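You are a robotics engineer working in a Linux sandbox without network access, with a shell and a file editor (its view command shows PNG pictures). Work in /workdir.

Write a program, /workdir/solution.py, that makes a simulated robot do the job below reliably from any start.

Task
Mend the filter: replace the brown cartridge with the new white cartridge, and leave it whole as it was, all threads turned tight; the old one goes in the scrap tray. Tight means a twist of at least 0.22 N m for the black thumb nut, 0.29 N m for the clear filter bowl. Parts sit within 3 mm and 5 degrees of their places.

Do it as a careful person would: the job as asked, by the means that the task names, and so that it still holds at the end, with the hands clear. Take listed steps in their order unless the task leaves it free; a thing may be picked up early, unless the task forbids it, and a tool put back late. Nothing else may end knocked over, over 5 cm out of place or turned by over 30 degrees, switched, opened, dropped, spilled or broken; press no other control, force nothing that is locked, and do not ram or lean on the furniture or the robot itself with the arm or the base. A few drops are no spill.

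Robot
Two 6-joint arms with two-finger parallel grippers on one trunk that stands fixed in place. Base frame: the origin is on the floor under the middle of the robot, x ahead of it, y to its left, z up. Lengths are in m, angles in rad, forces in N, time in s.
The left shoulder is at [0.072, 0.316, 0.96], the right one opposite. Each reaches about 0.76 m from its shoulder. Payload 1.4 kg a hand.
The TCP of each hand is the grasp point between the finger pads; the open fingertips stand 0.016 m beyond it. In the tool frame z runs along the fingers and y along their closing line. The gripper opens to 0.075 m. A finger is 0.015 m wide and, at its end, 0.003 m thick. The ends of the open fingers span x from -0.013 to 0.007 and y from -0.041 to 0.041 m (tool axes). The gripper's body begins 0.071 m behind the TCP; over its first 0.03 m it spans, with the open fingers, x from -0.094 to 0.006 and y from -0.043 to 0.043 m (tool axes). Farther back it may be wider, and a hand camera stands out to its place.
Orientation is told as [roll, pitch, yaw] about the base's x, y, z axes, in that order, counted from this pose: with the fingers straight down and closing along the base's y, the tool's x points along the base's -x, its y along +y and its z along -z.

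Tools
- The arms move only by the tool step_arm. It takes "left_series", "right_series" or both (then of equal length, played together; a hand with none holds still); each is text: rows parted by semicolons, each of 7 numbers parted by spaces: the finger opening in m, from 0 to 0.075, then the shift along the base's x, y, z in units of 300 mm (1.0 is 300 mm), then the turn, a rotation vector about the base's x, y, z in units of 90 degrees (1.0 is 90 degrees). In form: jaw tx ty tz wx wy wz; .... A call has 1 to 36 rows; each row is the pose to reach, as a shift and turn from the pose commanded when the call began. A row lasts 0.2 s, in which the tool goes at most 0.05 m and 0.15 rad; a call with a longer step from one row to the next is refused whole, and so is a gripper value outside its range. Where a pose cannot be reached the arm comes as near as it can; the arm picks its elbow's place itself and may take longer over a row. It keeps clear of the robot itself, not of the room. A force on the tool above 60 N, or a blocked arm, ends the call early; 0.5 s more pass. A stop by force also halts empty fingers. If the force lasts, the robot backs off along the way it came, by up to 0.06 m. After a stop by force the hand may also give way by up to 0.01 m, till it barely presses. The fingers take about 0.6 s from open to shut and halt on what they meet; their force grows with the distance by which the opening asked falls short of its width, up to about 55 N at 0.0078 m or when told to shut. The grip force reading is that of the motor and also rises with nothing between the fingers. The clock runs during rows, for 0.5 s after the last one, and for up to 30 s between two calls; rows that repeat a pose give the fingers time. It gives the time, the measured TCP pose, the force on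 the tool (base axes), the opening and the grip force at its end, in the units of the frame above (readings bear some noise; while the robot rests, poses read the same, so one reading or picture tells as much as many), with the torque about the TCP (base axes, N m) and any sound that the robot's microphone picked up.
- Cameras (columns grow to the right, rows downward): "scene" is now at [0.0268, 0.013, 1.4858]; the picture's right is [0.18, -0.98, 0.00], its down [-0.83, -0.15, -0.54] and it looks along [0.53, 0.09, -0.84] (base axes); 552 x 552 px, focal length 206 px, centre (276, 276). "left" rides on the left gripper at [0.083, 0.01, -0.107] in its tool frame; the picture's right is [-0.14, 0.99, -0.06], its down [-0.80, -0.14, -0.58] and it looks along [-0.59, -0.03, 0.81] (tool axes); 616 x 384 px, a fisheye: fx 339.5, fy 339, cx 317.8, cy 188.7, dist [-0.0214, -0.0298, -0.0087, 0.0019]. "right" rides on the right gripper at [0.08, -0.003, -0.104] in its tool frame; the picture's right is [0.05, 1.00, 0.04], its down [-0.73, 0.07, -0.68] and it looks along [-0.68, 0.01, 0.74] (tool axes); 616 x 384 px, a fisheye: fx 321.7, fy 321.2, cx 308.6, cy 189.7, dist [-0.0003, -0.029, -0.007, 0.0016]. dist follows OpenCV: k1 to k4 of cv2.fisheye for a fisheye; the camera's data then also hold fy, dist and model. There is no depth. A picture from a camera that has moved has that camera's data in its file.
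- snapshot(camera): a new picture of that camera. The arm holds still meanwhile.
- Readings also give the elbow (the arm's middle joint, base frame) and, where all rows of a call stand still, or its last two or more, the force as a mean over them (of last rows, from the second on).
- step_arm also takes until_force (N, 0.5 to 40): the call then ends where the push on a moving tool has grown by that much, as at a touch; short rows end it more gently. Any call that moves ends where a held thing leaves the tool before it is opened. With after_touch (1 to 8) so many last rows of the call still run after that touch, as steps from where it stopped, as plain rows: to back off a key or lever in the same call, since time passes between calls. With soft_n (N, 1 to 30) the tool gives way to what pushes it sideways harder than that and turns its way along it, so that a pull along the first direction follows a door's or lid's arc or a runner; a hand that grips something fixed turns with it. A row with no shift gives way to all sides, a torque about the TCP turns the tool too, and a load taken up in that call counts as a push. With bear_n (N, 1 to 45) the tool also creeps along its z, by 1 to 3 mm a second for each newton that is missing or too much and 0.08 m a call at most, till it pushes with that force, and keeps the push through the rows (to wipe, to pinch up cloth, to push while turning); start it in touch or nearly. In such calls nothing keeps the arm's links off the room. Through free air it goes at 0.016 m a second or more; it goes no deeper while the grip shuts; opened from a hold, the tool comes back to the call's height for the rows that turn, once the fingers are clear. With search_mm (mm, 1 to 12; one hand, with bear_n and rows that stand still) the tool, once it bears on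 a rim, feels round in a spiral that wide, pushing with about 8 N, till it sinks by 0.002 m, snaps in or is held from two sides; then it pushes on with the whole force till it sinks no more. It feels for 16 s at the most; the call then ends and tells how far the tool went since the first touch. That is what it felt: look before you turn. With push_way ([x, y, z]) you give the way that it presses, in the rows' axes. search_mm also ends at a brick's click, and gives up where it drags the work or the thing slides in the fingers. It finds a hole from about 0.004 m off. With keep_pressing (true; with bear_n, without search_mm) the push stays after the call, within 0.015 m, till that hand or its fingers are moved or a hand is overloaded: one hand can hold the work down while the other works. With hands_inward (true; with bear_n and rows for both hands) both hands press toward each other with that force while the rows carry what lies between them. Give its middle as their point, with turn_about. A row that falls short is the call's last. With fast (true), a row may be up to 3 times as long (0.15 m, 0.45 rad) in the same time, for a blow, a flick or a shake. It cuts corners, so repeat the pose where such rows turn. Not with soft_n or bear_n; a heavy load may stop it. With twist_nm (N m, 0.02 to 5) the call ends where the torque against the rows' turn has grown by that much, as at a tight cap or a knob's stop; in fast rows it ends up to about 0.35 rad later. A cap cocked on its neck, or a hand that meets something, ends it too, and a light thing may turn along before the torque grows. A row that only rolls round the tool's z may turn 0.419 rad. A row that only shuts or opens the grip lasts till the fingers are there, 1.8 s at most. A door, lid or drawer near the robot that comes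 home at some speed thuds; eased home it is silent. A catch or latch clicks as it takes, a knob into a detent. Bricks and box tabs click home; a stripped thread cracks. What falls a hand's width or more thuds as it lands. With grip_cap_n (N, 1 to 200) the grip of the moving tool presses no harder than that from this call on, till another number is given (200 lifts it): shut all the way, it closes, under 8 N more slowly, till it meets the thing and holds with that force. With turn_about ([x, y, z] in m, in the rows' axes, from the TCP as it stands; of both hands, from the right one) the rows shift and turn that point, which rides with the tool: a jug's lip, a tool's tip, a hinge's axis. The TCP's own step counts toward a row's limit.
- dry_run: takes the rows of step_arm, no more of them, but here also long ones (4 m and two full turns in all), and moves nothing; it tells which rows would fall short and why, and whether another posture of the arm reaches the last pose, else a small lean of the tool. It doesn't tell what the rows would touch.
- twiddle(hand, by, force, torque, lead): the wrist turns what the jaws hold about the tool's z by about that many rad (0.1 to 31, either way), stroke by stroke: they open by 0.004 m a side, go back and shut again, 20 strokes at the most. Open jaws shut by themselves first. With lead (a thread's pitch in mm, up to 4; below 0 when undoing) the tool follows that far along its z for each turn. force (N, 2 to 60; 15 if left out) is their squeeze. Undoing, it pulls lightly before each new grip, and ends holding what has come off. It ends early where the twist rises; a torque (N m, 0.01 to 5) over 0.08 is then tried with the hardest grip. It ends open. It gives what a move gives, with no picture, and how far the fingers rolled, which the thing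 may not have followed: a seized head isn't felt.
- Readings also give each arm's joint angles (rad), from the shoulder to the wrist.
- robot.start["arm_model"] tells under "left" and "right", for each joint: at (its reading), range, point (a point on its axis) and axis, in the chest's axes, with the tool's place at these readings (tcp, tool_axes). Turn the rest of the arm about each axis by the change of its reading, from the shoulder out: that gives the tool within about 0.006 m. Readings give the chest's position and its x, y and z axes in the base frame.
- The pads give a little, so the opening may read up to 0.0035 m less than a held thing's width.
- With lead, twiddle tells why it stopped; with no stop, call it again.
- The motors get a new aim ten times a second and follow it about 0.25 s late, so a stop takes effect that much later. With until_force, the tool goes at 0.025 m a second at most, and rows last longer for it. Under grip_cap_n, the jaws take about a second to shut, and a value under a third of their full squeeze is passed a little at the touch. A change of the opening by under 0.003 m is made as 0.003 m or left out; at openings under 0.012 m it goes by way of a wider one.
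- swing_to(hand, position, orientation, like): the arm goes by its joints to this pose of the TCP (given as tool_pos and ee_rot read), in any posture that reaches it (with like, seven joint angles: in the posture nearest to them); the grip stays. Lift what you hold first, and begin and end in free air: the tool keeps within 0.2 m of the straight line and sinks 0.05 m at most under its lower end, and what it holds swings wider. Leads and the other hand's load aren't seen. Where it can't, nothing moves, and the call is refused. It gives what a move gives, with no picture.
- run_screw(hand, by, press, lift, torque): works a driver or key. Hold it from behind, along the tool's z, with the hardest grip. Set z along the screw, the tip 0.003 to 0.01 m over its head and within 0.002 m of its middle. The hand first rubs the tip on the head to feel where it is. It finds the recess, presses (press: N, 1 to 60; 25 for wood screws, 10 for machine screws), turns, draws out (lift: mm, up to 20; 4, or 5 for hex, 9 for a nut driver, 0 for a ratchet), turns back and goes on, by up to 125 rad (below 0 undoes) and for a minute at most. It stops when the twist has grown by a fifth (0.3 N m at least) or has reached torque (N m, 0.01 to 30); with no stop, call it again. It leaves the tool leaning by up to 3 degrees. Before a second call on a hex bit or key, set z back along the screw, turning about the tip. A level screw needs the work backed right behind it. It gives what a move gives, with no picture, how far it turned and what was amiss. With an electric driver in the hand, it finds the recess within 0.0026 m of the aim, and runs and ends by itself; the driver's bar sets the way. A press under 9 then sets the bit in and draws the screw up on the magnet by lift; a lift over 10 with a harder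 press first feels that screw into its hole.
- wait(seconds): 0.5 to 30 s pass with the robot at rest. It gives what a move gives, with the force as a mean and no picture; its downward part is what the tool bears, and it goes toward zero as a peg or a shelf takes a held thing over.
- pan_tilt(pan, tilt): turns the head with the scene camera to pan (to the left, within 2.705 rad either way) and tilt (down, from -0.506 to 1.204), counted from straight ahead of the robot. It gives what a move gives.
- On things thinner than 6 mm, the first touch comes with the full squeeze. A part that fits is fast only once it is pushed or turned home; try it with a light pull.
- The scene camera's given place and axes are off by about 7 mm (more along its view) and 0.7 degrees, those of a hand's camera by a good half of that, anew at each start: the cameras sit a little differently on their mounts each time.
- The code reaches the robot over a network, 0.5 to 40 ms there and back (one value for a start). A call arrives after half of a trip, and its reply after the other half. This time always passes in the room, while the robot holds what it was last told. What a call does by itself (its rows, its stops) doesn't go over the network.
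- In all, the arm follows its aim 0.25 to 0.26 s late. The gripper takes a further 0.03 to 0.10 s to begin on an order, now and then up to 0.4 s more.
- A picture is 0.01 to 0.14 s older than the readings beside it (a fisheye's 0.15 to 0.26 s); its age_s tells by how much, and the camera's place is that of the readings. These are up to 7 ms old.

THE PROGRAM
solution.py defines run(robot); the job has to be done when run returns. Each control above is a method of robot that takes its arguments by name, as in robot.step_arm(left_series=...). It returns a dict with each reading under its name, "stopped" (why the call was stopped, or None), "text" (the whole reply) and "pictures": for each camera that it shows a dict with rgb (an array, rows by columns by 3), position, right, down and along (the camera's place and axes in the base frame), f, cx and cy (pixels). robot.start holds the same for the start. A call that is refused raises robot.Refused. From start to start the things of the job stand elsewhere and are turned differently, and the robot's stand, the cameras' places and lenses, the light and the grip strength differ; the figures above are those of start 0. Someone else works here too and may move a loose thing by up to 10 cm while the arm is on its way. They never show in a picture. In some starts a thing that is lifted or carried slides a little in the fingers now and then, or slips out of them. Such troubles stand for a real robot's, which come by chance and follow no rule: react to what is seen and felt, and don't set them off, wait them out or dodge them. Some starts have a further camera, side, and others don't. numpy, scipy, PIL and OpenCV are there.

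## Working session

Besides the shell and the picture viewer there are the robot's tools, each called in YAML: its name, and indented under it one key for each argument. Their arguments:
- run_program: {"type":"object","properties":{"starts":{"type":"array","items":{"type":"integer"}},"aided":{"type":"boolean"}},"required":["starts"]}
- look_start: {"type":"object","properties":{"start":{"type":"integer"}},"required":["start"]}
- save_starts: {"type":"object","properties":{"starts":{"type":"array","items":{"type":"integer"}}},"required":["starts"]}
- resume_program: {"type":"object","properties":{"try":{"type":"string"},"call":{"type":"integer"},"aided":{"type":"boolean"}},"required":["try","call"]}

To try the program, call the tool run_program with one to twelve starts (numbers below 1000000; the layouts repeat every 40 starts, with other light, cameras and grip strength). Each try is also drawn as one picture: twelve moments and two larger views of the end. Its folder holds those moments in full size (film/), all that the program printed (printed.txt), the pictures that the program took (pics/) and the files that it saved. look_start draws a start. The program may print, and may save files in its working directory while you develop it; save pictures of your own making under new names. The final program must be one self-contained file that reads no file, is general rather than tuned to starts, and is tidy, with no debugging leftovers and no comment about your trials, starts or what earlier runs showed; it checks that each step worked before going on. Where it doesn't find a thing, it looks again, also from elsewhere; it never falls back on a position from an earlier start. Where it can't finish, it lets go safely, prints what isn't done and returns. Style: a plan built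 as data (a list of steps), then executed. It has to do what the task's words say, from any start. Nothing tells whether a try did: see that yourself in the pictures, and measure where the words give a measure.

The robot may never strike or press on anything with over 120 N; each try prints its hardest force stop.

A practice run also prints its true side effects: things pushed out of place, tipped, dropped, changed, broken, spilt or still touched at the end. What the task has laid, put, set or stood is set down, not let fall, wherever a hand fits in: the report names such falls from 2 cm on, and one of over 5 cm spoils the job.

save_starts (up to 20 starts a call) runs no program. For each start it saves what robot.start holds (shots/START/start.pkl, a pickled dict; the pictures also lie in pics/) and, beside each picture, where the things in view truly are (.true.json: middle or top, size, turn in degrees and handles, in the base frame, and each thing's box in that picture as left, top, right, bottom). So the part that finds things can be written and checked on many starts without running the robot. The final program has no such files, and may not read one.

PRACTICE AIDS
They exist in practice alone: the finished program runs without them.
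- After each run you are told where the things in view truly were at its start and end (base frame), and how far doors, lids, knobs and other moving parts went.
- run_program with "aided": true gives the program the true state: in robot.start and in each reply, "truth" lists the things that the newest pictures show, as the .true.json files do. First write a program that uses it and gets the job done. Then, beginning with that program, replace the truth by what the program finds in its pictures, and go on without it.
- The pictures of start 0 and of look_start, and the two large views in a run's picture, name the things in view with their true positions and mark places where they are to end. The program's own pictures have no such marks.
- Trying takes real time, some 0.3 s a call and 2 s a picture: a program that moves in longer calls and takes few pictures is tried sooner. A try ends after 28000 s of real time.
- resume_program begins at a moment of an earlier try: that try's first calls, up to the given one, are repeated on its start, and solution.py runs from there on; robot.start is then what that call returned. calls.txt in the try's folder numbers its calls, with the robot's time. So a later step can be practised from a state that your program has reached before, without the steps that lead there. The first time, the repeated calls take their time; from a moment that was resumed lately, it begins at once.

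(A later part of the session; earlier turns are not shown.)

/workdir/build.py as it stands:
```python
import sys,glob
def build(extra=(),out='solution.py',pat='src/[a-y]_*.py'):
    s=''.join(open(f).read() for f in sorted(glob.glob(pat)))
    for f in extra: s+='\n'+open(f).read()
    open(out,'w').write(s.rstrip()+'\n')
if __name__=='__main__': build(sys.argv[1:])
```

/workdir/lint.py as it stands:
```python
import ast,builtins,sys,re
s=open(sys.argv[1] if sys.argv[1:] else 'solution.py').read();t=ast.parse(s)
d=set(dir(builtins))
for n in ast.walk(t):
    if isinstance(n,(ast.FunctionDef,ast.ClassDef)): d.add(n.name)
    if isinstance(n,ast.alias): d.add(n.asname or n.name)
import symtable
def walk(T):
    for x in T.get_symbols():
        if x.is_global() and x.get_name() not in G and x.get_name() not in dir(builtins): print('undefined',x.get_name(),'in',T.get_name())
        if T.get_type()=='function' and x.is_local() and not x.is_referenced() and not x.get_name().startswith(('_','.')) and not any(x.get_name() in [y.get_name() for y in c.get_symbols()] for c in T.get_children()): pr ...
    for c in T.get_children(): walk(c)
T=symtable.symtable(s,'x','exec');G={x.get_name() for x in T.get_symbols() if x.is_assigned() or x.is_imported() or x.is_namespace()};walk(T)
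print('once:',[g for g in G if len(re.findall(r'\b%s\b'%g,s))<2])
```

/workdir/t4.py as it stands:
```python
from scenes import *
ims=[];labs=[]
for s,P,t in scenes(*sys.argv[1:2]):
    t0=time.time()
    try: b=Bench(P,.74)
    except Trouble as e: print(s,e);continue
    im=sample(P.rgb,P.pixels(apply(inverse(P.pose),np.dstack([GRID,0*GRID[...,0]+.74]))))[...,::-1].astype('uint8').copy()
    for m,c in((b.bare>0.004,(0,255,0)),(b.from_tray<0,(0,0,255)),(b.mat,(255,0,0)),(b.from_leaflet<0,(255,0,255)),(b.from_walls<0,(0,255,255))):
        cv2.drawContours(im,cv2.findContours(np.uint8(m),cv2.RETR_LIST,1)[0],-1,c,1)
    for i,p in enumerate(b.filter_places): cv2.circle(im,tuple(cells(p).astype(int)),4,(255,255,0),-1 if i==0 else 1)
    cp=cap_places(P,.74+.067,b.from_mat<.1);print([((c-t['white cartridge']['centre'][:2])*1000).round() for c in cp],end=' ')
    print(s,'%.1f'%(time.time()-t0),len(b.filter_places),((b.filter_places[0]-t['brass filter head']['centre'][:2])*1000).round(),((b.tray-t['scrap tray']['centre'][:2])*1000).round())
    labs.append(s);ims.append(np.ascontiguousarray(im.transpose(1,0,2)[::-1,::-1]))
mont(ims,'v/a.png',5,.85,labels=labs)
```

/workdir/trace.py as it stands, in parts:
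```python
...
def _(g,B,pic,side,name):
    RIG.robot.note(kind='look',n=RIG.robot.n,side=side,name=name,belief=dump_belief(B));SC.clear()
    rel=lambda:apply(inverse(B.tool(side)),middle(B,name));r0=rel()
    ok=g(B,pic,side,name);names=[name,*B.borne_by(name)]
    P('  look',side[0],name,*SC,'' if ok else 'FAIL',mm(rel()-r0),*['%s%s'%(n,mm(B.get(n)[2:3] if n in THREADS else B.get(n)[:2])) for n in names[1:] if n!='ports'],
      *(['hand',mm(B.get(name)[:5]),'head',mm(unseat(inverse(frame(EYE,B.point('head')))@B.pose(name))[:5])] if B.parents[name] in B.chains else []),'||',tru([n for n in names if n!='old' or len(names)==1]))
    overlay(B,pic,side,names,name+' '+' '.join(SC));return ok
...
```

```bash
cd /workdir && sed -i 's/middle(B,name)/B.middle(name)/' trace.py && python build.py devlib.py trace.py && python lint.py | head -20; timeout 550 python t4.py 2>&1 | tail -40
```

```text
unused gap in finger_edges
unused gap in hand_mask
unused tip in hand_mask
unused wedge in hand_mask
unused self in borne_by
unused parent in borne_by
unused self in slope
unused back in placed
unused size in placed
unused gap in arm_spheres
unused radius in clearances
unused stride in route
unused choice in lambda
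unused spot in strain
unused picture in missing
unused point in arc
unused rise in arc
unused start in start_thread
unused axis in start_thread
unused now in restore
[array([-1., -8.]), array([-37., -56.]), array([123., 216.])] 0 0.2 3 [-8. -7.] [-3. -5.]
[array([14.,  5.]), array([170., -47.]), array([  6., 197.])] 1 0.1 2 [ 7. -2.] [16.  5.]
[array([-10.,  14.]), array([-58., -18.]), array([178., 218.])] 2 0.1 3 [-15.   5.] [-6. 11.]
[array([4., 1.]), array([-32., -43.]), array([196., 141.])] 3 0.1 2 [-2.  4.] [6. 5.]
[array([-6., 10.]), array([-106.,  -30.]), array([ 30., 226.])] 4 0.1 2 [-16.  -7.] [-2.  3.]
[array([  3., -21.]), array([  31., -145.]), array([ -5., 147.])] 5 0.1 3 [  1. -11.] [  7. -14.]
[array([-25.,  11.]), array([-93.,   3.]), array([ 79., 259.])] 6 0.1 3 [-13. -14.] [-12.  -4.]
[array([-1.,  4.]), array([135., -96.]), array([255.,  88.])] 7 0.1 3 [ 3. -1.] [ 7. -2.]
[array([-11.,  -1.]), array([-59., -53.]), array([133., 167.])] 8 0.1 2 [-7. -8.] [-8. -4.]
[array([-21.,   6.]), array([203., 318.]), array([139., 258.])] 9 0.1 3 [-31.  -7.] [-20.   1.]
[array([-17.,   7.]), array([ 79., 155.]), array([ 59., -45.])] 10 0.1 3 [-20.   3.] [-12.   6.]
[array([-8.,  8.]), array([136., 240.]), array([116., -96.])] 11 0.1 2 [-11.  -3.] [-4.  5.]
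[array([5., 6.]), array([197., 230.]), array([153., 238.])] 12 0.1 3 [6. 2.] [13.  7.]
[array([-16.,   6.]), array([120., -42.]), array([-116.,   30.])] 13 0.1 3 [-17.  -3.] [-14.   3.]
[array([-3., -1.]), array([-75.,   3.]), array([149.,  23.])] 14 0.1 3 [-7.  0.] [1. 2.]
[array([-5.,  3.]), array([ 75., 223.]), array([163.,  43.])] 15 0.1 3 [-11.  -7.] [-5.  1.]
[array([-7.,  1.]), array([-83., -63.]), array([153., -47.])] 16 0.1 3 [-11.   1.] [-7.  3.]
[array([3., 6.]), array([-109.,  -10.]), array([123., 230.])] 17 0.1 3 [ 9. 16.] [11. 14.]
[array([5., 2.]), array([181.,  -2.]), array([201., 198.])] 18 0.1 3 [-3. 10.] [6. 7.]
[array([15., -9.]), array([-105.,  -53.]), array([119., -69.])] 19 0.1 3 [12. -6.] [16. -5.]
[array([-5.,  5.]), array([-101.,  -31.]), array([ 39., 329.])] 21 0.1 3 [-17.   1.] [-5.  7.]
[array([ 4., 16.]), array([196., 184.]), array([180., -20.])] 22 0.1 3 [ 1. 13.] [ 8. 12.]
[array([-5.,  2.]), array([-21., -50.]), array([187., -10.])] 23 0.1 3 [-4.  2.] [1. 3.]
[array([4., 1.]), array([152., -55.]), array([-52.,  -7.])] 24 0.1 3 [-1. -7.] [ 6. -1.]
[array([ -5., -25.]), array([135., -97.]), array([-77.,  19.])] 25 0.1 3 [ -6. -12.] [ -2. -15.]
[array([12., -6.]), array([-36., -26.]), array([244., 246.])] 26 0.1 3 [10.  2.] [13.  3.]
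[array([-9., -8.]), array([ -89., -104.]), array([147., -88.])] 27 0.1 3 [-16.  -9.] [-9. -4.]
[array([-1.,  0.]), array([147., -28.]), array([-73., -24.])] 28 0.1 3 [ -8. -12.] [ 3. -4.]
[array([-5.,  9.]), array([147., -83.]), array([-65., -43.])] 30 0.1 3 [-3.  7.] [-1. 10.]
[array([-8.,  8.]), array([ 28., 272.]), array([-104.,  -80.])] 31 0.1 3 [-12.  23.] [-8. 10.]
[array([-11.,  -2.]), array([ 93., -82.]), array([217., 106.])] 36 0.1 3 [-15.   0.] [-7.  1.]
[array([ 6., -3.]), array([130., -99.]), array([286.,  53.])] 37 0.1 3 [ 5. -9.] [11. -5.]
[array([-6.,  0.]), array([-110.,  -52.]), array([ 38., 188.])] 38 0.1 2 [-7. -4.] [-1. -0.]
[array([25.,  0.]), array([  9., -68.]), array([ 89., 228.])] 39 0.1 3 [10. -1.] [21.  1.]
```

run_program:
  starts: [0,1,7,31,5,14]
  aided: true

```text
start 0: the program ran to its end; ended at 499 s after 245 calls; force stops 0; side effects: none; picture: runs/025_start0/film.png
truly, at the start (base frame, m): brass filter head middle [0.416, 0.303, 0.798], turned -51.0 degrees; white cartridge middle [0.545, -0.204, 0.779], turned 4.0 degrees; black thumb nut middle [0.416, 0.303, 0.853], turned 0.0 degrees; clear filter bowl middle [0.416, 0.303, 0.824], turned -51.0 degrees; brown cartridge middle [0.416, 0.303, 0.815], turned -51.0 degrees; scrap tray top [0.473, 0.138, 0.744], turned 73.0 degrees; scrap tray middle [0.473, 0.138, 0.752], turned 73.0 degrees; hall door middle [-0.225, 0.616, 1.005], turned to 0.0 degrees (shut 0.0, open 100.0)
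truly, at the end (base frame, m): brass filter head middle [0.409, 0.278, 0.798], turned -7.0 degrees; white cartridge middle [0.545, -0.204, 0.779], turned 4.0 degrees; black thumb nut middle [0.409, 0.278, 0.853], turned 45.0 degrees; clear filter bowl middle [0.518, 0.361, 0.769], turned 4.0 degrees; brown cartridge middle [0.409, 0.279, 0.815], turned -3.0 degrees; scrap tray top [0.473, 0.138, 0.744], turned 73.0 degrees
truly, parts that move: hall door turns from 0 (shut) to 100 (open) degrees: 0 at the start, 0 to 0 on the way, 0 at the end

start 1: the program ran to its end; ended at 943 s after 452 calls; force stops 0; side effects: none; picture: runs/025_start1/film.png
truly, at the start (base frame, m): brass filter head middle [0.449, 0.446, 0.791], turned -134.0 degrees; white cartridge middle [0.578, -0.141, 0.772], turned -168.0 degrees; black thumb nut middle [0.449, 0.446, 0.843], turned -134.0 degrees; clear filter bowl middle [0.449, 0.446, 0.818], turned 126.0 degrees; brown cartridge middle [0.449, 0.446, 0.808], turned -134.0 degrees; scrap tray top [0.524, 0.19, 0.739], turned -71.0 degrees; scrap tray middle [0.524, 0.19, 0.747], turned -71.0 degrees
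truly, at the end (base frame, m): brass filter head middle [0.451, 0.445, 0.791], turned -134.0 degrees; white cartridge middle [0.451, 0.446, 0.808], turned 174.0 degrees; black thumb nut middle [0.451, 0.445, 0.843], turned -87.0 degrees; clear filter bowl middle [0.451, 0.445, 0.816], turned -34.0 degrees; brown cartridge middle [0.52, 0.192, 0.768], turned 31.0 degrees; scrap tray top [0.524, 0.19, 0.739], turned -71.0 degrees

start 7: the program ran to its end; ended at 222 s after 106 calls; force stops 0; side effects: filter bowl is still touched; picture: runs/025_start7/film.png
truly, at the start (base frame, m): brass filter head middle [0.401, -0.007, 0.798], turned -117.0 degrees; white cartridge middle [0.125, -0.516, 0.779], turned -82.0 degrees; black thumb nut middle [0.401, -0.007, 0.853], turned -17.0 degrees; clear filter bowl middle [0.401, -0.007, 0.825], turned 67.0 degrees; brown cartridge middle [0.401, -0.007, 0.815], turned -117.0 degrees; scrap tray top [0.311, -0.16, 0.745], turned -98.0 degrees; scrap tray middle [0.311, -0.16, 0.754], turned -98.0 degrees; filter parts tray middle [0.236, -0.496, 0.748], turned -122.0 degrees; filter leaflet middle [0.627, -0.265, 0.877], turned -120.0 degrees
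truly, at the end (base frame, m): brass filter head middle [0.426, 0.104, 0.798], turned -67.0 degrees; white cartridge middle [0.125, -0.516, 0.779], turned -82.0 degrees; black thumb nut middle [0.426, 0.104, 0.853], turned 33.0 degrees; clear filter bowl middle [0.433, 0.105, 0.859], turned 22.0 degrees; brown cartridge middle [0.426, 0.105, 0.816], turned -6.0 degrees; scrap tray top [0.311, -0.16, 0.745], turned -98.0 degrees; scrap tray middle [0.311, -0.16, 0.754], turned -98.0 degrees; filter leaflet middle [0.627, -0.265, 0.877], turned -120.0 degrees

start 31: the program ran to its end; ended at 720 s after 407 calls; force stops 0; side effects: none; picture: runs/025_start31/film.png
truly, at the start (base frame, m): brass filter head middle [0.192, 0.509, 0.796], turned -95.0 degrees; white cartridge middle [0.504, -0.072, 0.778], turned 80.0 degrees; black thumb nut middle [0.192, 0.509, 0.848], turned 168.0 degrees; clear filter bowl middle [0.192, 0.509, 0.821], turned 28.0 degrees; brown cartridge middle [0.192, 0.509, 0.812], turned -95.0 degrees; scrap tray top [0.29, 0.254, 0.745], turned 72.0 degrees; scrap tray middle [0.29, 0.254, 0.754], turned 72.0 degrees; filter leaflet middle [0.561, 0.412, 0.879], turned -78.0 degrees; filter parts tray middle [0.528, -0.02, 0.749], turned -75.0 degrees
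truly, at the end (base frame, m): brass filter head middle [0.289, 0.077, 0.796], turned -59.0 degrees; white cartridge middle [0.29, 0.078, 0.812], turned 130.0 degrees; black thumb nut middle [0.343, 0.45, 0.748], turned -118.0 degrees; clear filter bowl middle [0.455, 0.181, 0.788], turned 82.0 degrees; brown cartridge middle [0.269, 0.252, 0.773], turned -40.0 degrees; scrap tray top [0.29, 0.254, 0.745], turned 72.0 degrees; grey spacer middle [0.604, 0.547, 1.449], turned -81.0 degrees; white tree stand middle [0.714, 0.409, 1.514], turned -81.0 degrees

start 5: the program ran to its end; ended at 124 s after 74 calls; force stops 0; side effects: none; picture: runs/025_start5/film.png
truly, at the start (base frame, m): brass filter head middle [0.483, 0.111, 0.803], turned -86.0 degrees; white cartridge middle [0.277, -0.363, 0.783], turned 13.0 degrees; black thumb nut middle [0.483, 0.111, 0.86], turned -113.0 degrees; clear filter bowl middle [0.483, 0.111, 0.831], turned 150.0 degrees; brown cartridge middle [0.483, 0.111, 0.82], turned -86.0 degrees; scrap tray top [0.439, -0.124, 0.749], turned 127.0 degrees; scrap tray middle [0.439, -0.124, 0.757], turned 127.0 degrees; hall door middle [0.293, 0.747, 1.009], turned to 0.0 degrees (shut 0.0, open 100.0); filter parts tray middle [0.309, -0.375, 0.751], turned -131.0 degrees; filter leaflet middle [0.713, -0.202, 0.88], turned -129.0 degrees
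truly, at the end (base frame, m): brass filter head middle [0.469, 0.078, 0.803], turned -32.0 degrees; white cartridge middle [0.277, -0.363, 0.783], turned 13.0 degrees; black thumb nut middle [0.469, 0.078, 0.86], turned -59.0 degrees; clear filter bowl middle [0.469, 0.078, 0.831], turned -155.0 degrees; brown cartridge middle [0.469, 0.078, 0.82], turned -32.0 degrees; scrap tray top [0.439, -0.124, 0.749], turned 127.0 degrees; short yellow arm middle [0.353, -0.683, 1.472], turned -129.0 degrees; right sock tree tray middle [0.461, -0.701, 1.44], turned -129.0 degrees
truly, parts that move: hall door turns from 0 (shut) to 100 (open) degrees: 0 at the start, 0 to 0 on the way, 0 at the end

start 14: the program ran to its end; ended at 814 s after 394 calls; force stops 0; side effects: none; picture: runs/025_start14/film.png
truly, at the start (base frame, m): brass filter head middle [0.515, 0.188, 0.79], turned -96.0 degrees; white cartridge middle [0.531, -0.343, 0.772], turned -25.0 degrees; black thumb nut middle [0.515, 0.188, 0.841], turned -96.0 degrees; clear filter bowl middle [0.515, 0.188, 0.817], turned 171.0 degrees; brown cartridge middle [0.515, 0.188, 0.806], turned -96.0 degrees; scrap tray top [0.524, 0.008, 0.739], turned -92.0 degrees; hall door middle [-0.113, 0.63, 1.0], turned to 0.0 degrees (shut 0.0, open 100.0); scrap tray middle [0.524, 0.008, 0.748], turned -92.0 degrees
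truly, at the end (base frame, m): brass filter head middle [0.514, 0.187, 0.79], turned -95.0 degrees; white cartridge middle [0.513, 0.187, 0.806], turned -27.0 degrees; black thumb nut middle [0.514, 0.187, 0.841], turned -63.0 degrees; clear filter bowl middle [0.514, 0.187, 0.815], turned -1.0 degrees; brown cartridge middle [0.534, 0.007, 0.767], turned -45.0 degrees; scrap tray top [0.524, 0.008, 0.739], turned -92.0 degrees
truly, parts that move: hall door turns from 0 (shut) to 100 (open) degrees: 0 at the start, 0 to 0 on the way, 0 at the end
```

```bash
cd /workdir; cp -r src v/src_025; for s in 0 1 7 31 5 14; do echo "=== $s"; grep -v "  look\|stroke\|twist" runs/025_start$s/out.txt | cut -c1-190; done
```

```text
=== 0
#0 t0 STEP 0 look over the table real 0 cpu 0 size 1.000 table 0.7400
#4 t6 STEP 1 study the filter and choose a place to work real 4 cpu 1 size 1.000 table 0.7400
#6 t9   search l head True 3 first 0.91/157 top 0.91/157 0.61/439 0.57/356 table [ 0.423  0.307  0.     0.    -0.    -0.863] || head [0.416, 0.303, 0.798] y-51 t0
#14 t24   tray [0.4698 0.1324] [0.4923 0.1346] || [0.473, 0.138, 0.752]
#14 t24   choose_station -> [0.416  0.292  0.7429 0.     0.     3.0794]
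#14 t24 STEP 2 stand the filter where both hands reach it real 23 cpu 4 size 1.013 table 0.7429
#14 t24   choose_grip head -> [-0.5865  0.    ]
#22 t34   choose_yaw head -> None
#28 t44   lower head -> -0.0004
#34 t50   search l head True 2 first 0.56/374 top 0.57/412 0.56/374 table [0.416 0.291 0.    0.    0.    3.086] || head [0.406, 0.29, 0.798] y-4 t0
#40 t62 STEP 3 hold the filter's head real 78 cpu 8 size 1.015 table 0.7415
#43 t71   search r head True 3 first 0.92/163 top 0.92/163 0.73/308 0.72/396 table [ 0.411  0.287  0.    -0.    -0.     3.056] || head [0.406, 0.29, 0.798] y-4 t0
#65 t103 STEP 4 unscrew the bowl and set it aside real 113 cpu 12 size 1.012 table 0.7427
#94 t197   comes_off bowl -> True
#94 t197   choose_parking bowl -> [0.428  0.4    0.7412]
#95 t200   TEXT stopped in row 8 (left hand): the held thing left the tool; the commanded pose is now the measured one ['stopped in row 8 (left hand): the held thing left the tool; the comma
#95 t200 TROUBLE Trouble('stopped in row 8 (left hand): the held thing left the tool; the commanded pose is now the measured one') play<follow<glide<reach<lift<take<shift_part<take_off || he
Trying to unscrew the bowl and set it aside: stopped in row 8 (left hand): the held thing left the tool; the commanded pose is now the measured one
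#99 t205   take_stock -> None
#101 t209   search l bowl True 57 first 0.53/111 top 0.67/13 0.53/111 0.49/31 0.42/32 table [0.422 0.281 0.    0.    0.    0.   ] || bowl [0.413, 0.286, 0.835] y-160 t0
#103 t217   search l bowl True 57 first 0.65/139 top 0.74/18 0.65/139 0.45/32 0.41/36 table [ 0.421  0.281 -0.     0.     0.     0.   ] || bowl [0.412, 0.286, 0.835] y-160 t0
#103 t217   choose_parking bowl -> [0.428  0.4    0.7412]
#103 t217   choose_grip bowl -> [1.7473 0.    ]
#105 t229 TROUBLE Trouble('the bowl is not where it should be') check<seen_grip<straddle<take<shift_part<take_off || head [0.412, 0.286, 0.798] y-4 t0 | nut [0.412, 0.286, 0.853] y47 t0 | bo
Trying to unscrew the bowl and set it aside: the bowl is not where it should be
#109 t234   take_stock -> None
#111 t238   search l bowl True 57 first 0.52/113 top 0.69/11 0.52/113 0.48/31 0.39/82 table [ 0.431  0.278 -0.     0.     0.    -0.   ] || bowl [0.412, 0.286, 0.835] y-160 t0
#113 t247   search l bowl True 57 first 0.61/146 top 0.61/146 0.47/27 0.40/27 0.38/38 head [ 0.    -0.     0.043  0.     0.     0.   ] || bowl [0.412, 0.286, 0.835] y-160 t0
#115 t257   search l bowl True 57 first 0.53/82 top 0.62/10 0.53/82 0.53/71 0.41/72 table [ 0.421  0.281 -0.     0.     0.     0.   ] || bowl [0.412, 0.286, 0.835] y-160 t0
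#117 t266   search l bowl True 57 first 0.66/138 top 0.74/19 0.66/138 0.40/42 0.40/33 table [ 0.421  0.282 -0.     0.     0.     0.   ] || bowl [0.412, 0.286, 0.835] y-160 t0
#117 t266   choose_parking bowl -> [0.428  0.4    0.7412]
#117 t266   choose_grip bowl -> [1.7512 0.    ]
#125 t286 TROUBLE Trouble('the bowl is not where it should be') check<check_grip<take<shift_part<take_off || head [0.412, 0.288, 0.799] y-4 t1 | nut [0.413, 0.287, 0.854] y47 t1 | bowl [0.41
Trying to unscrew the bowl and set it aside: the bowl is not where it should be
#128 t290   take_stock -> None
#128 t290   choose_parking bowl -> [0.428  0.4    0.7415]
#129 t290   choose_yaw bowl -> 1.4651
#133 t298   lower bowl -> 0.0
#137 t302 STEP 5 unscrew the thumb nut and set it aside real 535 cpu 57 size 1.011 table 0.7415
#146 t315 TROUBLE Trouble('the filter is not where it should be') check<seen_grip<straddle<unscrew<take_off || head [0.403, 0.263, 0.805] y-13 t15 | nut [0.393, 0.253, 0.858] y39 t15 | bowl 
Trying to unscrew the thumb nut and set it aside: the filter is not where it should be
#150 t321   take_stock -> None
#152 t323   search l head False 10 first 0.21/344 top 0.21/344 0.21/339 0.20/345 0.18/62 table [ 0.419  0.267 -0.     0.     0.     2.941] || head [0.403, 0.266, 0.805] y-11 t15
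#153 t328   TEXT None ['left hand out of reach, approached as far as the arm can: row 5 (row 5: the arm would meet the other arm; short by 0.011 m and 0.105 rad)']
#154 t328   search l head False 10 first 0.22/252 top 0.29/292 0.22/253 0.22/252 0.22/252 table [ 0.419  0.267 -0.     0.     0.     2.941] || head [0.403, 0.266, 0.805] y-11 t15
#155 t332   TEXT None ['left hand out of reach, approached as far as the arm can: row 8 (row 8: the arm would meet the other arm; short by 0.007 m and 0.07 rad)']
#156 t332   search l head False 8 first 0.24/330 top 0.39/332 0.24/331 0.24/331 0.24/330 table [ 0.419  0.267 -0.     0.     0.     2.941] || head [0.403, 0.266, 0.805] y-11 t15
#162 t343   search l head False 9 first 0.24/423 top 0.29/435 0.24/424 0.24/423 0.22/428 table [ 0.419  0.267 -0.     0.     0.     2.941] || head [0.403, 0.267, 0.805] y-11 t15
#164 t350   search l head False 8 first 0.00/0 top 0.22/90 0.00/57 0.00/0 0.00/0 table [ 0.419  0.267 -0.     0.     0.     2.941] || head [0.403, 0.268, 0.805] y-11 t15
#166 t357   search l head False 9 first 0.00/0 top 0.05/252 0.00/0 0.00/0 0.00/0 table [ 0.419  0.267 -0.     0.     0.     2.941] || head [0.403, 0.268, 0.805] y-10 t15
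#166 t357 TROUBLE Trouble('the filter is not to be found') find<recover<take_off || head [0.403, 0.268, 0.805] y-10 t15 | nut [0.393, 0.258, 0.858] y43 t15 | bowl [0.518, 0.361, 0.769] y4 t9
Trying to unscrew the thumb nut and set it aside: the filter is not to be found
#170 t362   TEXT None ["left hand out of reach, approached as far as the arm can: row 2 (row 2: the arm can't take that pose from this posture; short by 0.011 m and 0.122 rad)"]
#170 t362   take_stock -> None
#171 t363   TEXT None ["left hand out of reach, approached as far as the arm can: row 1 (row 1: the arm can't take that pose from this posture; short by 0.021 m and 0.035 rad)"]
#172 t363   search l head False 8 first 0.00/0 top 0.00/0 0.00/0 0.00/0 0.00/0 table [ 0.419  0.267 -0.     0.     0.     2.941] || head [0.402, 0.269, 0.805] y-10 t15
#173 t364   TEXT None ["left hand out of reach, approached as far as the arm can: row 1 (row 1: the arm can't take that pose from this posture; short by 0.042 m and 0.105 rad)"]
#174 t364   search l head False 8 first 0.00/0 top 0.00/0 0.00/0 0.00/0 0.00/0 table [ 0.419  0.267 -0.     0.     0.     2.941] || head [0.402, 0.269, 0.805] y-10 t15
#175 t365   TEXT None ["left hand out of reach, approached as far as the arm can: row 1 (row 1: the arm can't take that pose from this posture; short by 0.044 m and 0.052 rad)"]
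#176 t365   search l head False 8 first 0.00/0 top 0.00/0 0.00/0 0.00/0 0.00/0 table [ 0.419  0.267 -0.     0.     0.     2.941] || head [0.402, 0.269, 0.805] y-10 t15
#177 t367   TEXT None ["left hand out of reach, approached as far as the arm can: row 1 (row 1: the arm can't take that pose from this posture; short by 0.038 m and 0.14 rad)"]
#181 t370   TEXT None ["left hand out of reach, approached as far as the arm can: row 1 (row 1: the arm can't take that pose from this posture; short by 0.045 m and 0.14 rad)"]
#182 t370   search l head False 8 first 0.00/0 top 0.00/0 0.00/0 0.00/0 0.00/0 table [ 0.419  0.267 -0.     0.     0.     2.941] || head [0.402, 0.269, 0.805] y-10 t15
#183 t371   TEXT None ["left hand out of reach, approached as far as the arm can: row 1 (row 1: the arm can't take that pose from this posture; short by 0.044 m and 0.122 rad)"]
#184 t371   search l head False 8 first 0.00/0 top 0.00/0 0.00/0 0.00/0 0.00/0 table [ 0.419  0.267 -0.     0.     0.     2.941] || head [0.402, 0.269, 0.805] y-10 t15
#185 t373   TEXT None ["left hand out of reach, approached as far as the arm can: row 1 (row 1: the arm can't take that pose from this posture; short by 0.048 m and 0.122 rad)"]
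#186 t373   search l head False 8 first 0.00/0 top 0.00/0 0.00/0 0.00/0 0.00/0 table [ 0.419  0.267 -0.     0.     0.     2.941] || head [0.402, 0.269, 0.805] y-10 t15
#186 t373 TROUBLE Trouble('the filter is not to be found') find<recover<take_off || head [0.402, 0.269, 0.805] y-10 t15 | nut [0.393, 0.259, 0.858] y43 t15 | bowl [0.518, 0.361, 0.769] y4 t9
Trying to unscrew the thumb nut and set it aside: the filter is not to be found
#188 t375   TEXT None ["left hand out of reach, approached as far as the arm can: row 1 (row 1: the arm can't take that pose from this posture; short by 0.042 m and 0.14 rad)"]
#190 t378   take_stock -> None
#192 t382   search l head False 10 first 0.10/253 top 0.19/182 0.14/319 0.13/128 0.11/206 table [ 0.419  0.267 -0.     0.     0.     2.941] || head [0.402, 0.269, 0.805] y-10 t14
#193 t385   TEXT None ['left hand out of reach, approached as far as the arm can: row 4 (row 4: the arm would meet the other arm; short by 0.016 m and 0.087 rad)']
#194 t385   search l head False 10 first 0.10/314 top 0.13/99 0.10/314 0.09/64 0.09/146 table [ 0.419  0.267 -0.     0.     0.     2.941] || head [0.402, 0.269, 0.805] y-10 t14
#195 t389   TEXT None ['left hand out of reach, approached as far as the arm can: row 3 (row 3: the arm would meet the other arm; short by 0.006 m and 0.035 rad)']
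#196 t389   search l head False 9 first 0.09/236 top 0.21/169 0.19/170 0.14/186 0.12/106 table [ 0.419  0.267 -0.     0.     0.     2.941] || head [0.402, 0.269, 0.805] y-10 t14
#197 t392   TEXT None ['left hand out of reach, approached as far as the arm can: row 2 (row 2: the arm would meet the other arm; short by 0.009 m and 0.052 rad)']
#200 t395 TROUBLE Trouble('there is no room for looking') easiest<face<find<recover<take_off || head [0.402, 0.269, 0.805] y-10 t14 | nut [0.393, 0.259, 0.858] y44 t14 | bowl [0.518, 0.361, 
Trying to unscrew the thumb nut and set it aside: there is no room for looking
#202 t399   TEXT None ['left hand out of reach, approached as far as the arm can: row 1 (row 1: the arm would meet the other arm; short by 0.039 m and 0.14 rad)']
#204 t402   take_stock -> None
#206 t404   search l head False 10 first 0.21/350 top 0.23/360 0.22/351 0.21/350 0.21/350 table [ 0.419  0.267 -0.     0.     0.     2.941] || head [0.402, 0.269, 0.805] y-10 t14
#207 t408   TEXT None ['left hand out of reach, approached as far as the arm can: row 7 (row 7: the arm would meet the other arm; short by 0.007 m and 0.07 rad)']
#208 t408   search l head False 10 first 0.27/200 top 0.36/238 0.27/200 0.27/199 0.26/202 table [ 0.419  0.267 -0.     0.     0.     2.941] || head [0.402, 0.27, 0.805] y-10 t14
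#210 t414   search l head False 10 first 0.23/302 top 0.37/306 0.23/302 0.23/300 0.22/301 table [ 0.419  0.267 -0.     0.     0.     2.941] || head [0.402, 0.27, 0.805] y-9 t14
#216 t427   search l head False 10 first 0.25/398 top 0.29/406 0.26/397 0.25/398 0.21/393 table [ 0.419  0.267 -0.     0.     0.     2.941] || head [0.402, 0.27, 0.805] y-9 t14
#218 t434   search l head False 10 first 0.00/0 top 0.11/299 0.06/184 0.00/0 0.00/0 table [ 0.419  0.267 -0.     0.     0.     2.941] || head [0.402, 0.27, 0.805] y-9 t14
#218 t434 TROUBLE Trouble('there is no room for looking') easiest<face<find<recover<take_off || head [0.402, 0.27, 0.805] y-9 t14 | nut [0.393, 0.26, 0.858] y44 t14 | bowl [0.518, 0.361, 0.7
Trying to unscrew the thumb nut and set it aside: there is no room for looking
#222 t441   take_stock -> None
#224 t445   search l head False 10 first 0.26/367 top 0.36/371 0.26/367 0.26/367 0.18/366 table [ 0.419  0.267 -0.     0.     0.     2.941] || head [0.402, 0.27, 0.805] y-9 t14
#226 t451   search l head False 10 first 0.27/181 top 0.36/211 0.27/181 0.26/182 0.16/226 table [ 0.419  0.267 -0.     0.     0.     2.941] || head [0.402, 0.27, 0.805] y-9 t14
#228 t457   search l head False 10 first 0.22/303 top 0.40/308 0.23/300 0.22/303 0.22/303 table [ 0.419  0.267 -0.     0.     0.     2.941] || head [0.401, 0.27, 0.805] y-9 t14
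#234 t470   search l head False 10 first 0.26/387 top 0.29/402 0.26/391 0.26/387 0.20/389 table [ 0.419  0.267 -0.     0.     0.     2.941] || head [0.401, 0.27, 0.805] y-9 t14
#236 t477   search l head False 10 first 0.00/0 top 0.12/299 0.06/190 0.00/0 0.00/0 table [ 0.419  0.267 -0.     0.     0.     2.941] || head [0.401, 0.271, 0.805] y-9 t14
#238 t482   search l head False 10 first 0.22/321 top 0.23/325 0.23/316 0.22/323 0.22/321 table [ 0.419  0.267 -0.     0.     0.     2.941] || head [0.401, 0.271, 0.805] y-9 t14
#238 t482 TROUBLE Trouble('the filter is not to be found') find<recover<take_off || head [0.401, 0.271, 0.805] y-9 t14 | nut [0.392, 0.261, 0.858] y44 t14 | bowl [0.518, 0.361, 0.769] y4 t90
Trying to unscrew the thumb nut and set it aside: the filter is not to be found
#238 t482 GAVE UP
#243 t489   let_go_of_head -> None
Not done: unscrew the thumb nut and set it aside; let go of the head; put the brown cartridge in the scrap tray; put the white cartridge on the rod; hold the head again; screw the thumb nut 
real time 1029.1616668701172 cpu 111.861669893
=== 1
#0 t0 STEP 0 look over the table real 0 cpu 0 size 1.000 table 0.7400
#4 t6 STEP 1 study the filter and choose a place to work real 4 cpu 1 size 1.000 table 0.7400
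#6 t10   search l head True 3 first 0.90/156 top 0.90/156 0.63/381 0.61/322 table [ 0.439  0.453  0.     0.    -0.     0.848] || head [0.449, 0.446, 0.791] y-134 t0
#14 t26   tray [0.5403 0.1956] [0.5042 0.188 ] || [0.524, 0.19, 0.747]
#14 t26   choose_station -> [ 0.404   0.04    0.7374  0.      0.     -1.2705]
#14 t26 STEP 2 stand the filter where both hands reach it real 22 cpu 3 size 0.978 table 0.7374
#14 t26   choose_grip head -> [-0.82  0.  ]
#22 t37   choose_yaw head -> None
#29 t51   lower head -> -0.0006
#35 t58   search l head True 2 first 0.59/314 top 0.60/373 0.59/314 table [ 0.403  0.041  0.     0.     0.    -1.261] || head [0.425, 0.038, 0.791] y-73 t0
#41 t70 STEP 3 hold the filter's head real 77 cpu 7 size 0.975 table 0.7395
#44 t78   search r head True 3 first 0.93/160 top 0.93/160 0.63/409 0.61/320 table [ 0.426  0.037  0.    -0.    -0.    -1.249] || head [0.425, 0.038, 0.791] y-73 t0
#59 t103 STEP 4 unscrew the bowl and set it aside real 106 cpu 11 size 0.977 table 0.7367
#75 t134   comes_off bowl -> False
#84 t167   comes_off bowl -> True
#84 t167   choose_parking bowl -> [0.404  0.34   0.7386]
#86 t170   choose_yaw bowl -> 1.0155
#90 t177   lower bowl -> -0.001
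#94 t181 STEP 5 unscrew the thumb nut and set it aside real 251 cpu 14 size 0.979 table 0.7387
#108 t215   comes_off nut -> False
#111 t222   comes_off nut -> False
#118 t245   comes_off nut -> False
#124 t263   comes_off nut -> False
#151 t366   comes_off nut -> True
#151 t366   choose_parking nut -> [0.512  0.388  0.7398]
#152 t366   choose_yaw nut -> 1.0921
< truncated lines 132-220 >
...70 t0 | bowl [0.278, 0.102,
Trying to stand the filter where both hands reach it: the filter has come down beside its place
#56 t93   TEXT None ['left hand out of reach, approached as far as the arm can: row 1 (row 1: joint 4 at its end (1 is at the shoulder); short by 0.009 m and 0.035 rad)']
#56 t93   take_stock -> None
#56 t93   choose_grip head -> [-1.0205  0.    ]
#70 t112   choose_yaw head -> None
#76 t119   lower head -> -0.0001
#82 t125   search l head True 10 first 0.53/299 top 0.57/350 0.55/301 0.53/299 0.53/299 table [ 0.295  0.072  0.002 -0.023  0.018 -1.052] || head [0.294, 0.068, 0.796] y-61 t0
#88 t139 STEP 3 hold the filter's head real 166 cpu 13 size 0.962 table 0.7421
#91 t147   search r head True 3 first 0.89/159 top 0.89/159 0.59/384 0.57/306 table [ 0.288  0.074  0.    -0.     0.    -1.04 ] || head [0.294, 0.068, 0.796] y-61 t0
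#108 t175 STEP 4 unscrew the bowl and set it aside real 196 cpu 17 size 0.957 table 0.7433
#134 t248   comes_off bowl -> True
#134 t248   choose_parking bowl -> [0.452  0.184  0.7427]
#141 t257   choose_yaw bowl -> -0.8877
#145 t268   lower bowl -> 0.0005
#149 t271 STEP 5 unscrew the thumb nut and set it aside real 395 cpu 22 size 0.958 table 0.7427
#154 t276   let_go_of_head -> None
#209 t407   comes_off nut -> True
#209 t407   choose_parking nut -> [0.344  0.448  0.7423]
#210 t407   choose_yaw nut -> 1.3804
#220 t423   lower nut -> -0.0043
#224 t427 STEP 6 let go of the head real 653 cpu 29 size 0.961 table 0.7422
#229 t432   let_go_of_head -> None
#231 t441 STEP 7 put the brown cartridge in the scrap tray real 665 cpu 29 size 0.960 table 0.7422
#232 t445   TEXT None ["left hand out of reach, approached as far as the arm can: row 15 (row 15: the arm would meet the robot's body; short by 0.022 m and 0.07 rad)"]
#233 t445   tray [0.3021 0.2582] [0.3205 0.2404] || [0.29, 0.254, 0.754]
#233 t445   choose_grip old -> [-0.7845  0.    ]
#256 t482 TROUBLE Trouble('the brown cartridge is not where it should be') check<check_grip<take<scrap_cartridge || head [0.289, 0.077, 0.796] y-60 t0 | nut [0.343, 0.45, 0.748] y-118 t0 | b
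Trying to put the brown cartridge in the scrap tray: the brown cartridge is not where it should be
#258 t484   take_stock -> None
#260 t488   tray [0.3205 0.2404] [0.326  0.2411] || [0.29, 0.254, 0.754]
#267 t500   choose_yaw old -> -0.2179
#276 t515   lower old -> 0.0146
#276 t515 TROUBLE Trouble('something lies where the brown cartridge is to stand') set_down<scrap_cartridge || head [0.289, 0.077, 0.796] y-60 t0 | nut [0.343, 0.45, 0.748] y-118 t0 | bowl [0
Trying to put the brown cartridge in the scrap tray: something lies where the brown cartridge is to stand
#284 t526   take_stock -> None
#286 t529   tray [0.326  0.2411] [0.3066 0.2481] || [0.29, 0.254, 0.754]
#293 t539   choose_yaw old -> -0.8073
#302 t554   lower old -> 0.007
#307 t559   TEXT None ["left hand out of reach, approached as far as the arm can: row 5 (row 5: the arm would meet the robot's body; short by 0.003 m and 0.035 rad)"]
#308 t559   tray [0.3066 0.2481] [0.2992 0.2503] || [0.29, 0.254, 0.754]
#308 t559 STEP 8 put the white cartridge on the rod real 791 cpu 35 size 0.962 table 0.7420
#311 t566   search r new True 21 first 0.71/132 top 0.71/132 0.25/95 0.22/135 0.22/134 table [ 0.499 -0.079  0.008  0.     0.    -0.   ] || new [0.504, -0.072, 0.778] y80 t0
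#313 t571   search r new True 28 first 0.85/162 top 0.85/162 0.85/162 0.51/45 0.44/24 table [ 0.499 -0.079  0.007  0.     0.    -0.   ] || new [0.504, -0.072, 0.778] y80 t0
#313 t571   choose_grip new -> [1.9669 0.    ]
#325 t591   choose_yaw new -> 2.8331
#327 t597   TEXT None ['left hand out of reach, approached as far as the arm can: row 9 (row 9: the arm would meet the other arm; short by 0.042 m and 0.105 rad)']
#329 t597 TROUBLE Trouble('the filter is not where it should be') check<fit_cartridge || head [0.289, 0.077, 0.796] y-60 t0 | nut [0.343, 0.45, 0.748] y-118 t0 | bowl [0.455, 0.181, 0.788] y
Trying to put the white cartridge on the rod: the filter is not where it should be
#333 t602   TEXT None ['left hand out of reach, approached as far as the arm can: row 3 (row 3: the arm is stretched; short by 0.028 m and 0.035 rad)']
#334 t602   take_stock -> None
#335 t604   TEXT None ['left hand out of reach, approached as far as the arm can: row 1 (row 1: the arm is stretched; short by 0.037 m and 0.07 rad)']
#337 t610   search r head True 2 first 0.76/180 top 0.76/260 0.76/180 table [ 0.286  0.076  0.     0.     0.    -1.05 ] || head [0.289, 0.077, 0.796] y-60 t0
#339 t612   choose_yaw new -> 2.8297
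#341 t619   TEXT None ['left hand out of reach, approached as far as the arm can: row 1 (row 1: the arm is stretched; short by 0.037 m and 0.122 rad)']
#343 t619 TROUBLE Trouble('the filter is not where it should be') check<fit_cartridge || head [0.289, 0.077, 0.796] y-60 t0 | nut [0.343, 0.45, 0.748] y-118 t0 | bowl [0.455, 0.181, 0.788] y
Trying to put the white cartridge on the rod: the filter is not where it should be
#345 t622   TEXT None ['left hand out of reach, approached as far as the arm can: row 1 (row 1: the arm is stretched; short by 0.046 m and 0.052 rad)']
#348 t624   take_stock -> None
#351 t634   search r head True 2 first 0.77/179 top 0.77/179 0.76/258 table [ 0.285  0.076  0.     0.     0.    -1.05 ] || head [0.289, 0.077, 0.796] y-60 t0
#353 t636   choose_yaw new -> 2.8315
#355 t646   TEXT None ["left hand out of reach, approached as far as the arm can: row 15 (row 15: the arm would meet the robot's body; short by 0.007 m and 0.017 rad)"]
#364 t655   feel_down_rod -> None
#365 t656   feel_down_rod -> None
#366 t659   feel_down_rod -> None
#367 t660   lower new -> -0.0006
#372 t664 STEP 9 hold the head again real 927 cpu 49 size 0.963 table 0.7419
#373 t665   TEXT None ["left hand out of reach, approached as far as the arm can: row 1 (row 1: the arm would meet the robot's body; short by 0.034 m and 0.105 rad)"]
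#383 t682 STEP 10 screw the thumb nut on tight real 944 cpu 51 size 0.964 table 0.7422
#383 t682   choose_grip nut -> [1.6802 0.    ]
#384 t684   TEXT None ["left hand out of reach, approached as far as the arm can: row 1 (row 1: the arm would meet the robot's body; short by 0.047 m and 0.14 rad)"]
#385 t684 TROUBLE Trouble('the thumb nut is not where it should be') check<seen_grip<straddle<take<start_thread<screw_on || head [0.289, 0.077, 0.796] y-59 t0 | nut [0.343, 0.45, 0.748] y-11
Trying to screw the thumb nut on tight: the thumb nut is not where it should be
#387 t690   TEXT None ['left hand out of reach, approached as far as the arm can: row 18 (row 18: joint 6 at its end (1 is at the shoulder); short by 0.008 m and 0.087 rad)']
Trying to screw the thumb nut on tight: the left hand cannot reach [0.027 0.066 1.048]
#390 t693   TEXT None ['left hand out of reach, approached as far as the arm can: row 1 (row 1: joint 6 at its end (1 is at the shoulder); short by 0.013 m and 0.122 rad)']
Trying to screw the thumb nut on tight: the left hand cannot reach [0.025 0.065 1.046]
Trying to screw the thumb nut on tight: the left hand cannot reach [0.021 0.066 1.046]
Trying to screw the thumb nut on tight: the left hand cannot reach [0.018 0.066 1.045]
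Trying to screw the thumb nut on tight: the left hand cannot reach [0.014 0.067 1.044]
#400 t704 GAVE UP
#405 t709   let_go_of_head -> None
Not done: screw the thumb nut on tight; screw the bowl on tight; let go of the mended filter; stand the filter back in its place
real time 986.3333313465118 cpu 51.747580053
=== 5
#0 t0 STEP 0 look over the table real 0 cpu 0 size 1.000 table 0.7400
#4 t6 STEP 1 study the filter and choose a place to work real 4 cpu 1 size 1.000 table 0.7400
#6 t10   search l head True 3 first 0.91/161 top 0.91/161 0.61/456 0.57/378 table [ 0.469  0.107  0.    -0.    -0.    -1.556] || head [0.483, 0.111, 0.803] y-86 t0
#14 t26   tray [ 0.446  -0.1384] [ 0.4303 -0.1366] || [0.439, -0.124, 0.757]
#14 t26   choose_station -> [0.452  0.076  0.7489 0.     0.     2.5646]
#14 t26 STEP 2 stand the filter where both hands reach it real 28 cpu 6 size 1.026 table 0.7489
#14 t26   choose_grip head -> [-1.0378  0.15  ]
#24 t42   choose_yaw head -> None
#32 t54   lower head -> -0.0004
#38 t60   search l head True 2 first 0.62/361 top 0.62/384 0.62/361 table [0.451 0.076 0.    0.    0.    2.577] || head [0.469, 0.078, 0.803] y-32 t0
#44 t72 STEP 3 hold the filter's head real 85 cpu 11 size 1.028 table 0.7488
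#47 t80   search r head True 3 first 0.92/159 top 0.92/159 0.72/414 0.72/329 table [ 0.456  0.084  0.    -0.    -0.     2.632] || head [0.469, 0.078, 0.803] y-32 t0
#63 t106 STEP 4 unscrew the bowl and set it aside real 115 cpu 14 size 1.027 table 0.7493
#63 t106 TROUBLE Trouble('the left hand cannot reach [0.454 0.081 0.916]') travel<straddle<unscrew<take_off || head [0.469, 0.078, 0.803] y-32 t0 | nut [0.469, 0.078, 0.86] y-59 t0 | bowl [0
Trying to unscrew the bowl and set it aside: the left hand cannot reach [0.454 0.081 0.916]
#64 t108   take_stock -> None
#64 t108 TROUBLE Trouble('the left hand cannot reach [0.454 0.081 0.916]') travel<straddle<unscrew<take_off || head [0.469, 0.078, 0.803] y-32 t0 | nut [0.469, 0.078, 0.86] y-59 t0 | bowl [0
Trying to unscrew the bowl and set it aside: the left hand cannot reach [0.454 0.081 0.916]
#65 t109   take_stock -> None
#65 t109 TROUBLE Trouble('the left hand cannot reach [0.454 0.081 0.916]') travel<straddle<unscrew<take_off || head [0.469, 0.078, 0.803] y-32 t0 | nut [0.469, 0.078, 0.86] y-59 t0 | bowl [0
Trying to unscrew the bowl and set it aside: the left hand cannot reach [0.454 0.081 0.916]
#66 t111   take_stock -> None
#66 t111 TROUBLE Trouble('the left hand cannot reach [0.454 0.081 0.916]') travel<straddle<unscrew<take_off || head [0.469, 0.078, 0.803] y-32 t0 | nut [0.469, 0.078, 0.86] y-59 t0 | bowl [0
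Trying to unscrew the bowl and set it aside: the left hand cannot reach [0.454 0.081 0.916]
#67 t112   take_stock -> None
#67 t112 TROUBLE Trouble('the left hand cannot reach [0.454 0.081 0.916]') travel<straddle<unscrew<take_off || head [0.469, 0.078, 0.803] y-32 t0 | nut [0.469, 0.078, 0.86] y-59 t0 | bowl [0
Trying to unscrew the bowl and set it aside: the left hand cannot reach [0.454 0.081 0.916]
#68 t114   take_stock -> None
#68 t114 TROUBLE Trouble('the left hand cannot reach [0.454 0.081 0.916]') travel<straddle<unscrew<take_off || head [0.469, 0.078, 0.803] y-32 t0 | nut [0.469, 0.078, 0.86] y-59 t0 | bowl [0
Trying to unscrew the bowl and set it aside: the left hand cannot reach [0.454 0.081 0.916]
#68 t114 GAVE UP
#73 t119   let_go_of_head -> None
Not done: unscrew the bowl and set it aside; unscrew the thumb nut and set it aside; let go of the head; put the brown cartridge in the scrap tray; put the white cartridge on the rod; hold t
real time 133.2081582546234 cpu 15.00991737
=== 14
#0 t0 STEP 0 look over the table real 0 cpu 0 size 1.000 table 0.7400
#4 t6 STEP 1 study the filter and choose a place to work real 4 cpu 0 size 1.000 table 0.7400
#6 t9   search l head True 3 first 0.91/160 top 0.91/160 0.65/370 0.59/307 table [ 0.534  0.187 -0.    -0.    -0.    -1.663] || head [0.515, 0.188, 0.79] y-96 t0
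#14 t24   tray [0.5249 0.0087] [0.5513 0.0019] || [0.524, 0.008, 0.748]
#14 t24   choose_station -> [0.452  0.196  0.7361 0.     0.     2.7022]
#14 t24 STEP 2 stand the filter where both hands reach it real 25 cpu 6 size 0.960 table 0.7361
#14 t24   choose_grip head -> [-0.2319  0.15  ]
#26 t43   choose_yaw head -> None
#33 t54   lower head -> -0.0009
#39 t61   search l head True 2 first 0.56/309 top 0.57/349 0.56/309 table [0.451 0.192 0.    0.    0.    2.693] || head [0.432, 0.193, 0.79] y-26 t0
#45 t73 STEP 3 hold the filter's head real 79 cpu 10 size 0.955 table 0.7375
#48 t82   search r head True 3 first 0.93/161 top 0.93/161 0.70/311 0.68/389 table [ 0.445  0.196 -0.     0.    -0.     2.742] || head [0.432, 0.193, 0.79] y-26 t0
#67 t110 TROUBLE Trouble('the port is not between the fingers') hold_head || head [0.433, 0.194, 0.79] y-28 t0 | nut [0.433, 0.194, 0.841] y-28 t0 | bowl [0.433, 0.194, 0.817] y-121 t0 | old
Trying to hold the filter's head: the port is not between the fingers
#71 t116   take_stock -> None
#80 t125 STEP 4 unscrew the bowl and set it aside real 126 cpu 15 size 0.958 table 0.7338
#98 t175   comes_off bowl -> True
#98 t175   choose_parking bowl -> [0.5    0.316  0.7338]
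#100 t177   choose_yaw bowl -> 1.5366
#104 t184   lower bowl -> 0.0014
#108 t187 STEP 5 unscrew the thumb nut and set it aside real 236 cpu 18 size 0.957 table 0.7339
#147 t322   comes_off nut -> True
#147 t322   choose_parking nut -> [0.548  0.232  0.7336]
#149 t324   choose_yaw nut -> -1.6383
#154 t339   lower nut -> -0.0011
#158 t343 STEP 6 let go of the head real 541 cpu 24 size 0.957 table 0.7336
#163 t348   TEXT None ['right hand out of reach, approached as far as the arm can: row 2 (row 2: the arm would meet the other arm; short by 0.008 m and 0.0 rad)']
#163 t348   let_go_of_head -> None
#165 t361 STEP 7 put the brown cartridge in the scrap tray real 554 cpu 24 size 0.957 table 0.7334
#167 t364   tray [0.5513 0.0019] [0.5502 0.0063] || [0.524, 0.008, 0.748]
#167 t364   choose_grip old -> [-0.2707  0.45  ]
#174 t376   choose_yaw old -> -0.5397
#178 t384   lower old -> 0.0005
#184 t390   tray [0.5502 0.0063] [0.5454 0.0074] || [0.524, 0.008, 0.748]
#184 t390 STEP 8 put the white cartridge on the rod real 584 cpu 27 size 0.956 table 0.7339
#187 t397   search r new True 28 first 0.61/128 top 0.63/128 0.61/128 0.40/78 0.36/135 table [ 0.545 -0.343  0.008  0.     0.    -0.   ] || new [0.531, -0.343, 0.772] y-25 t0
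#189 t403   search r new True 21 first 0.79/153 top 0.79/153 0.43/77 0.29/82 0.27/75 table [ 0.549 -0.344  0.006  0.     0.    -0.   ] || new [0.531, -0.343, 0.772] y-25 t0
#189 t403   choose_grip new -> [-0.3904  0.75  ]
#208 t433   choose_yaw new -> 0.5933
#217 t449   feel_down_rod -> None
#218 t450   feel_down_rod -> None
#219 t453   feel_down_rod -> None
#221 t456   lower new -> -0.003
#226 t460 STEP 9 hold the head again real 658 cpu 39 size 0.958 table 0.7333
#241 t483 STEP 10 screw the thumb nut on tight real 678 cpu 41 size 0.958 table 0.7336
#241 t483   choose_grip nut -> [-1.3344  0.    ]
#313 t657 STEP 11 screw the bowl on tight real 1044 cpu 52 size 0.959 table 0.7335
#313 t657   choose_grip bowl -> [1.2379 0.    ]
#362 t756 STEP 12 let go of the mended filter real 1246 cpu 67 size 0.957 table 0.7335
#367 t764   let_go_of_head -> None
#369 t776 STEP 13 stand the filter back in its place real 1262 cpu 68 size 0.957 table 0.7334
#369 t776   choose_grip head -> [0.9425 0.15  ]
#382 t795   choose_yaw head -> None
#389 t806   lower head -> 0.0005
#393 t810 STEP 14 take the hands away real 1310 cpu 71 size 0.957 table 0.7335
#394 t814 DONE head [0.514, 0.187, 0.79] y-95 t0 | nut [0.514, 0.187, 0.841] y-63 t0 | bowl [0.514, 0.187, 0.815] y-1 t0 | old [0.534, 0.007, 0.767] y-45 t0 | new [0.513, 0.187, 0.806] y-27 
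real time 1312.6661939620972 cpu 70.835397102
```

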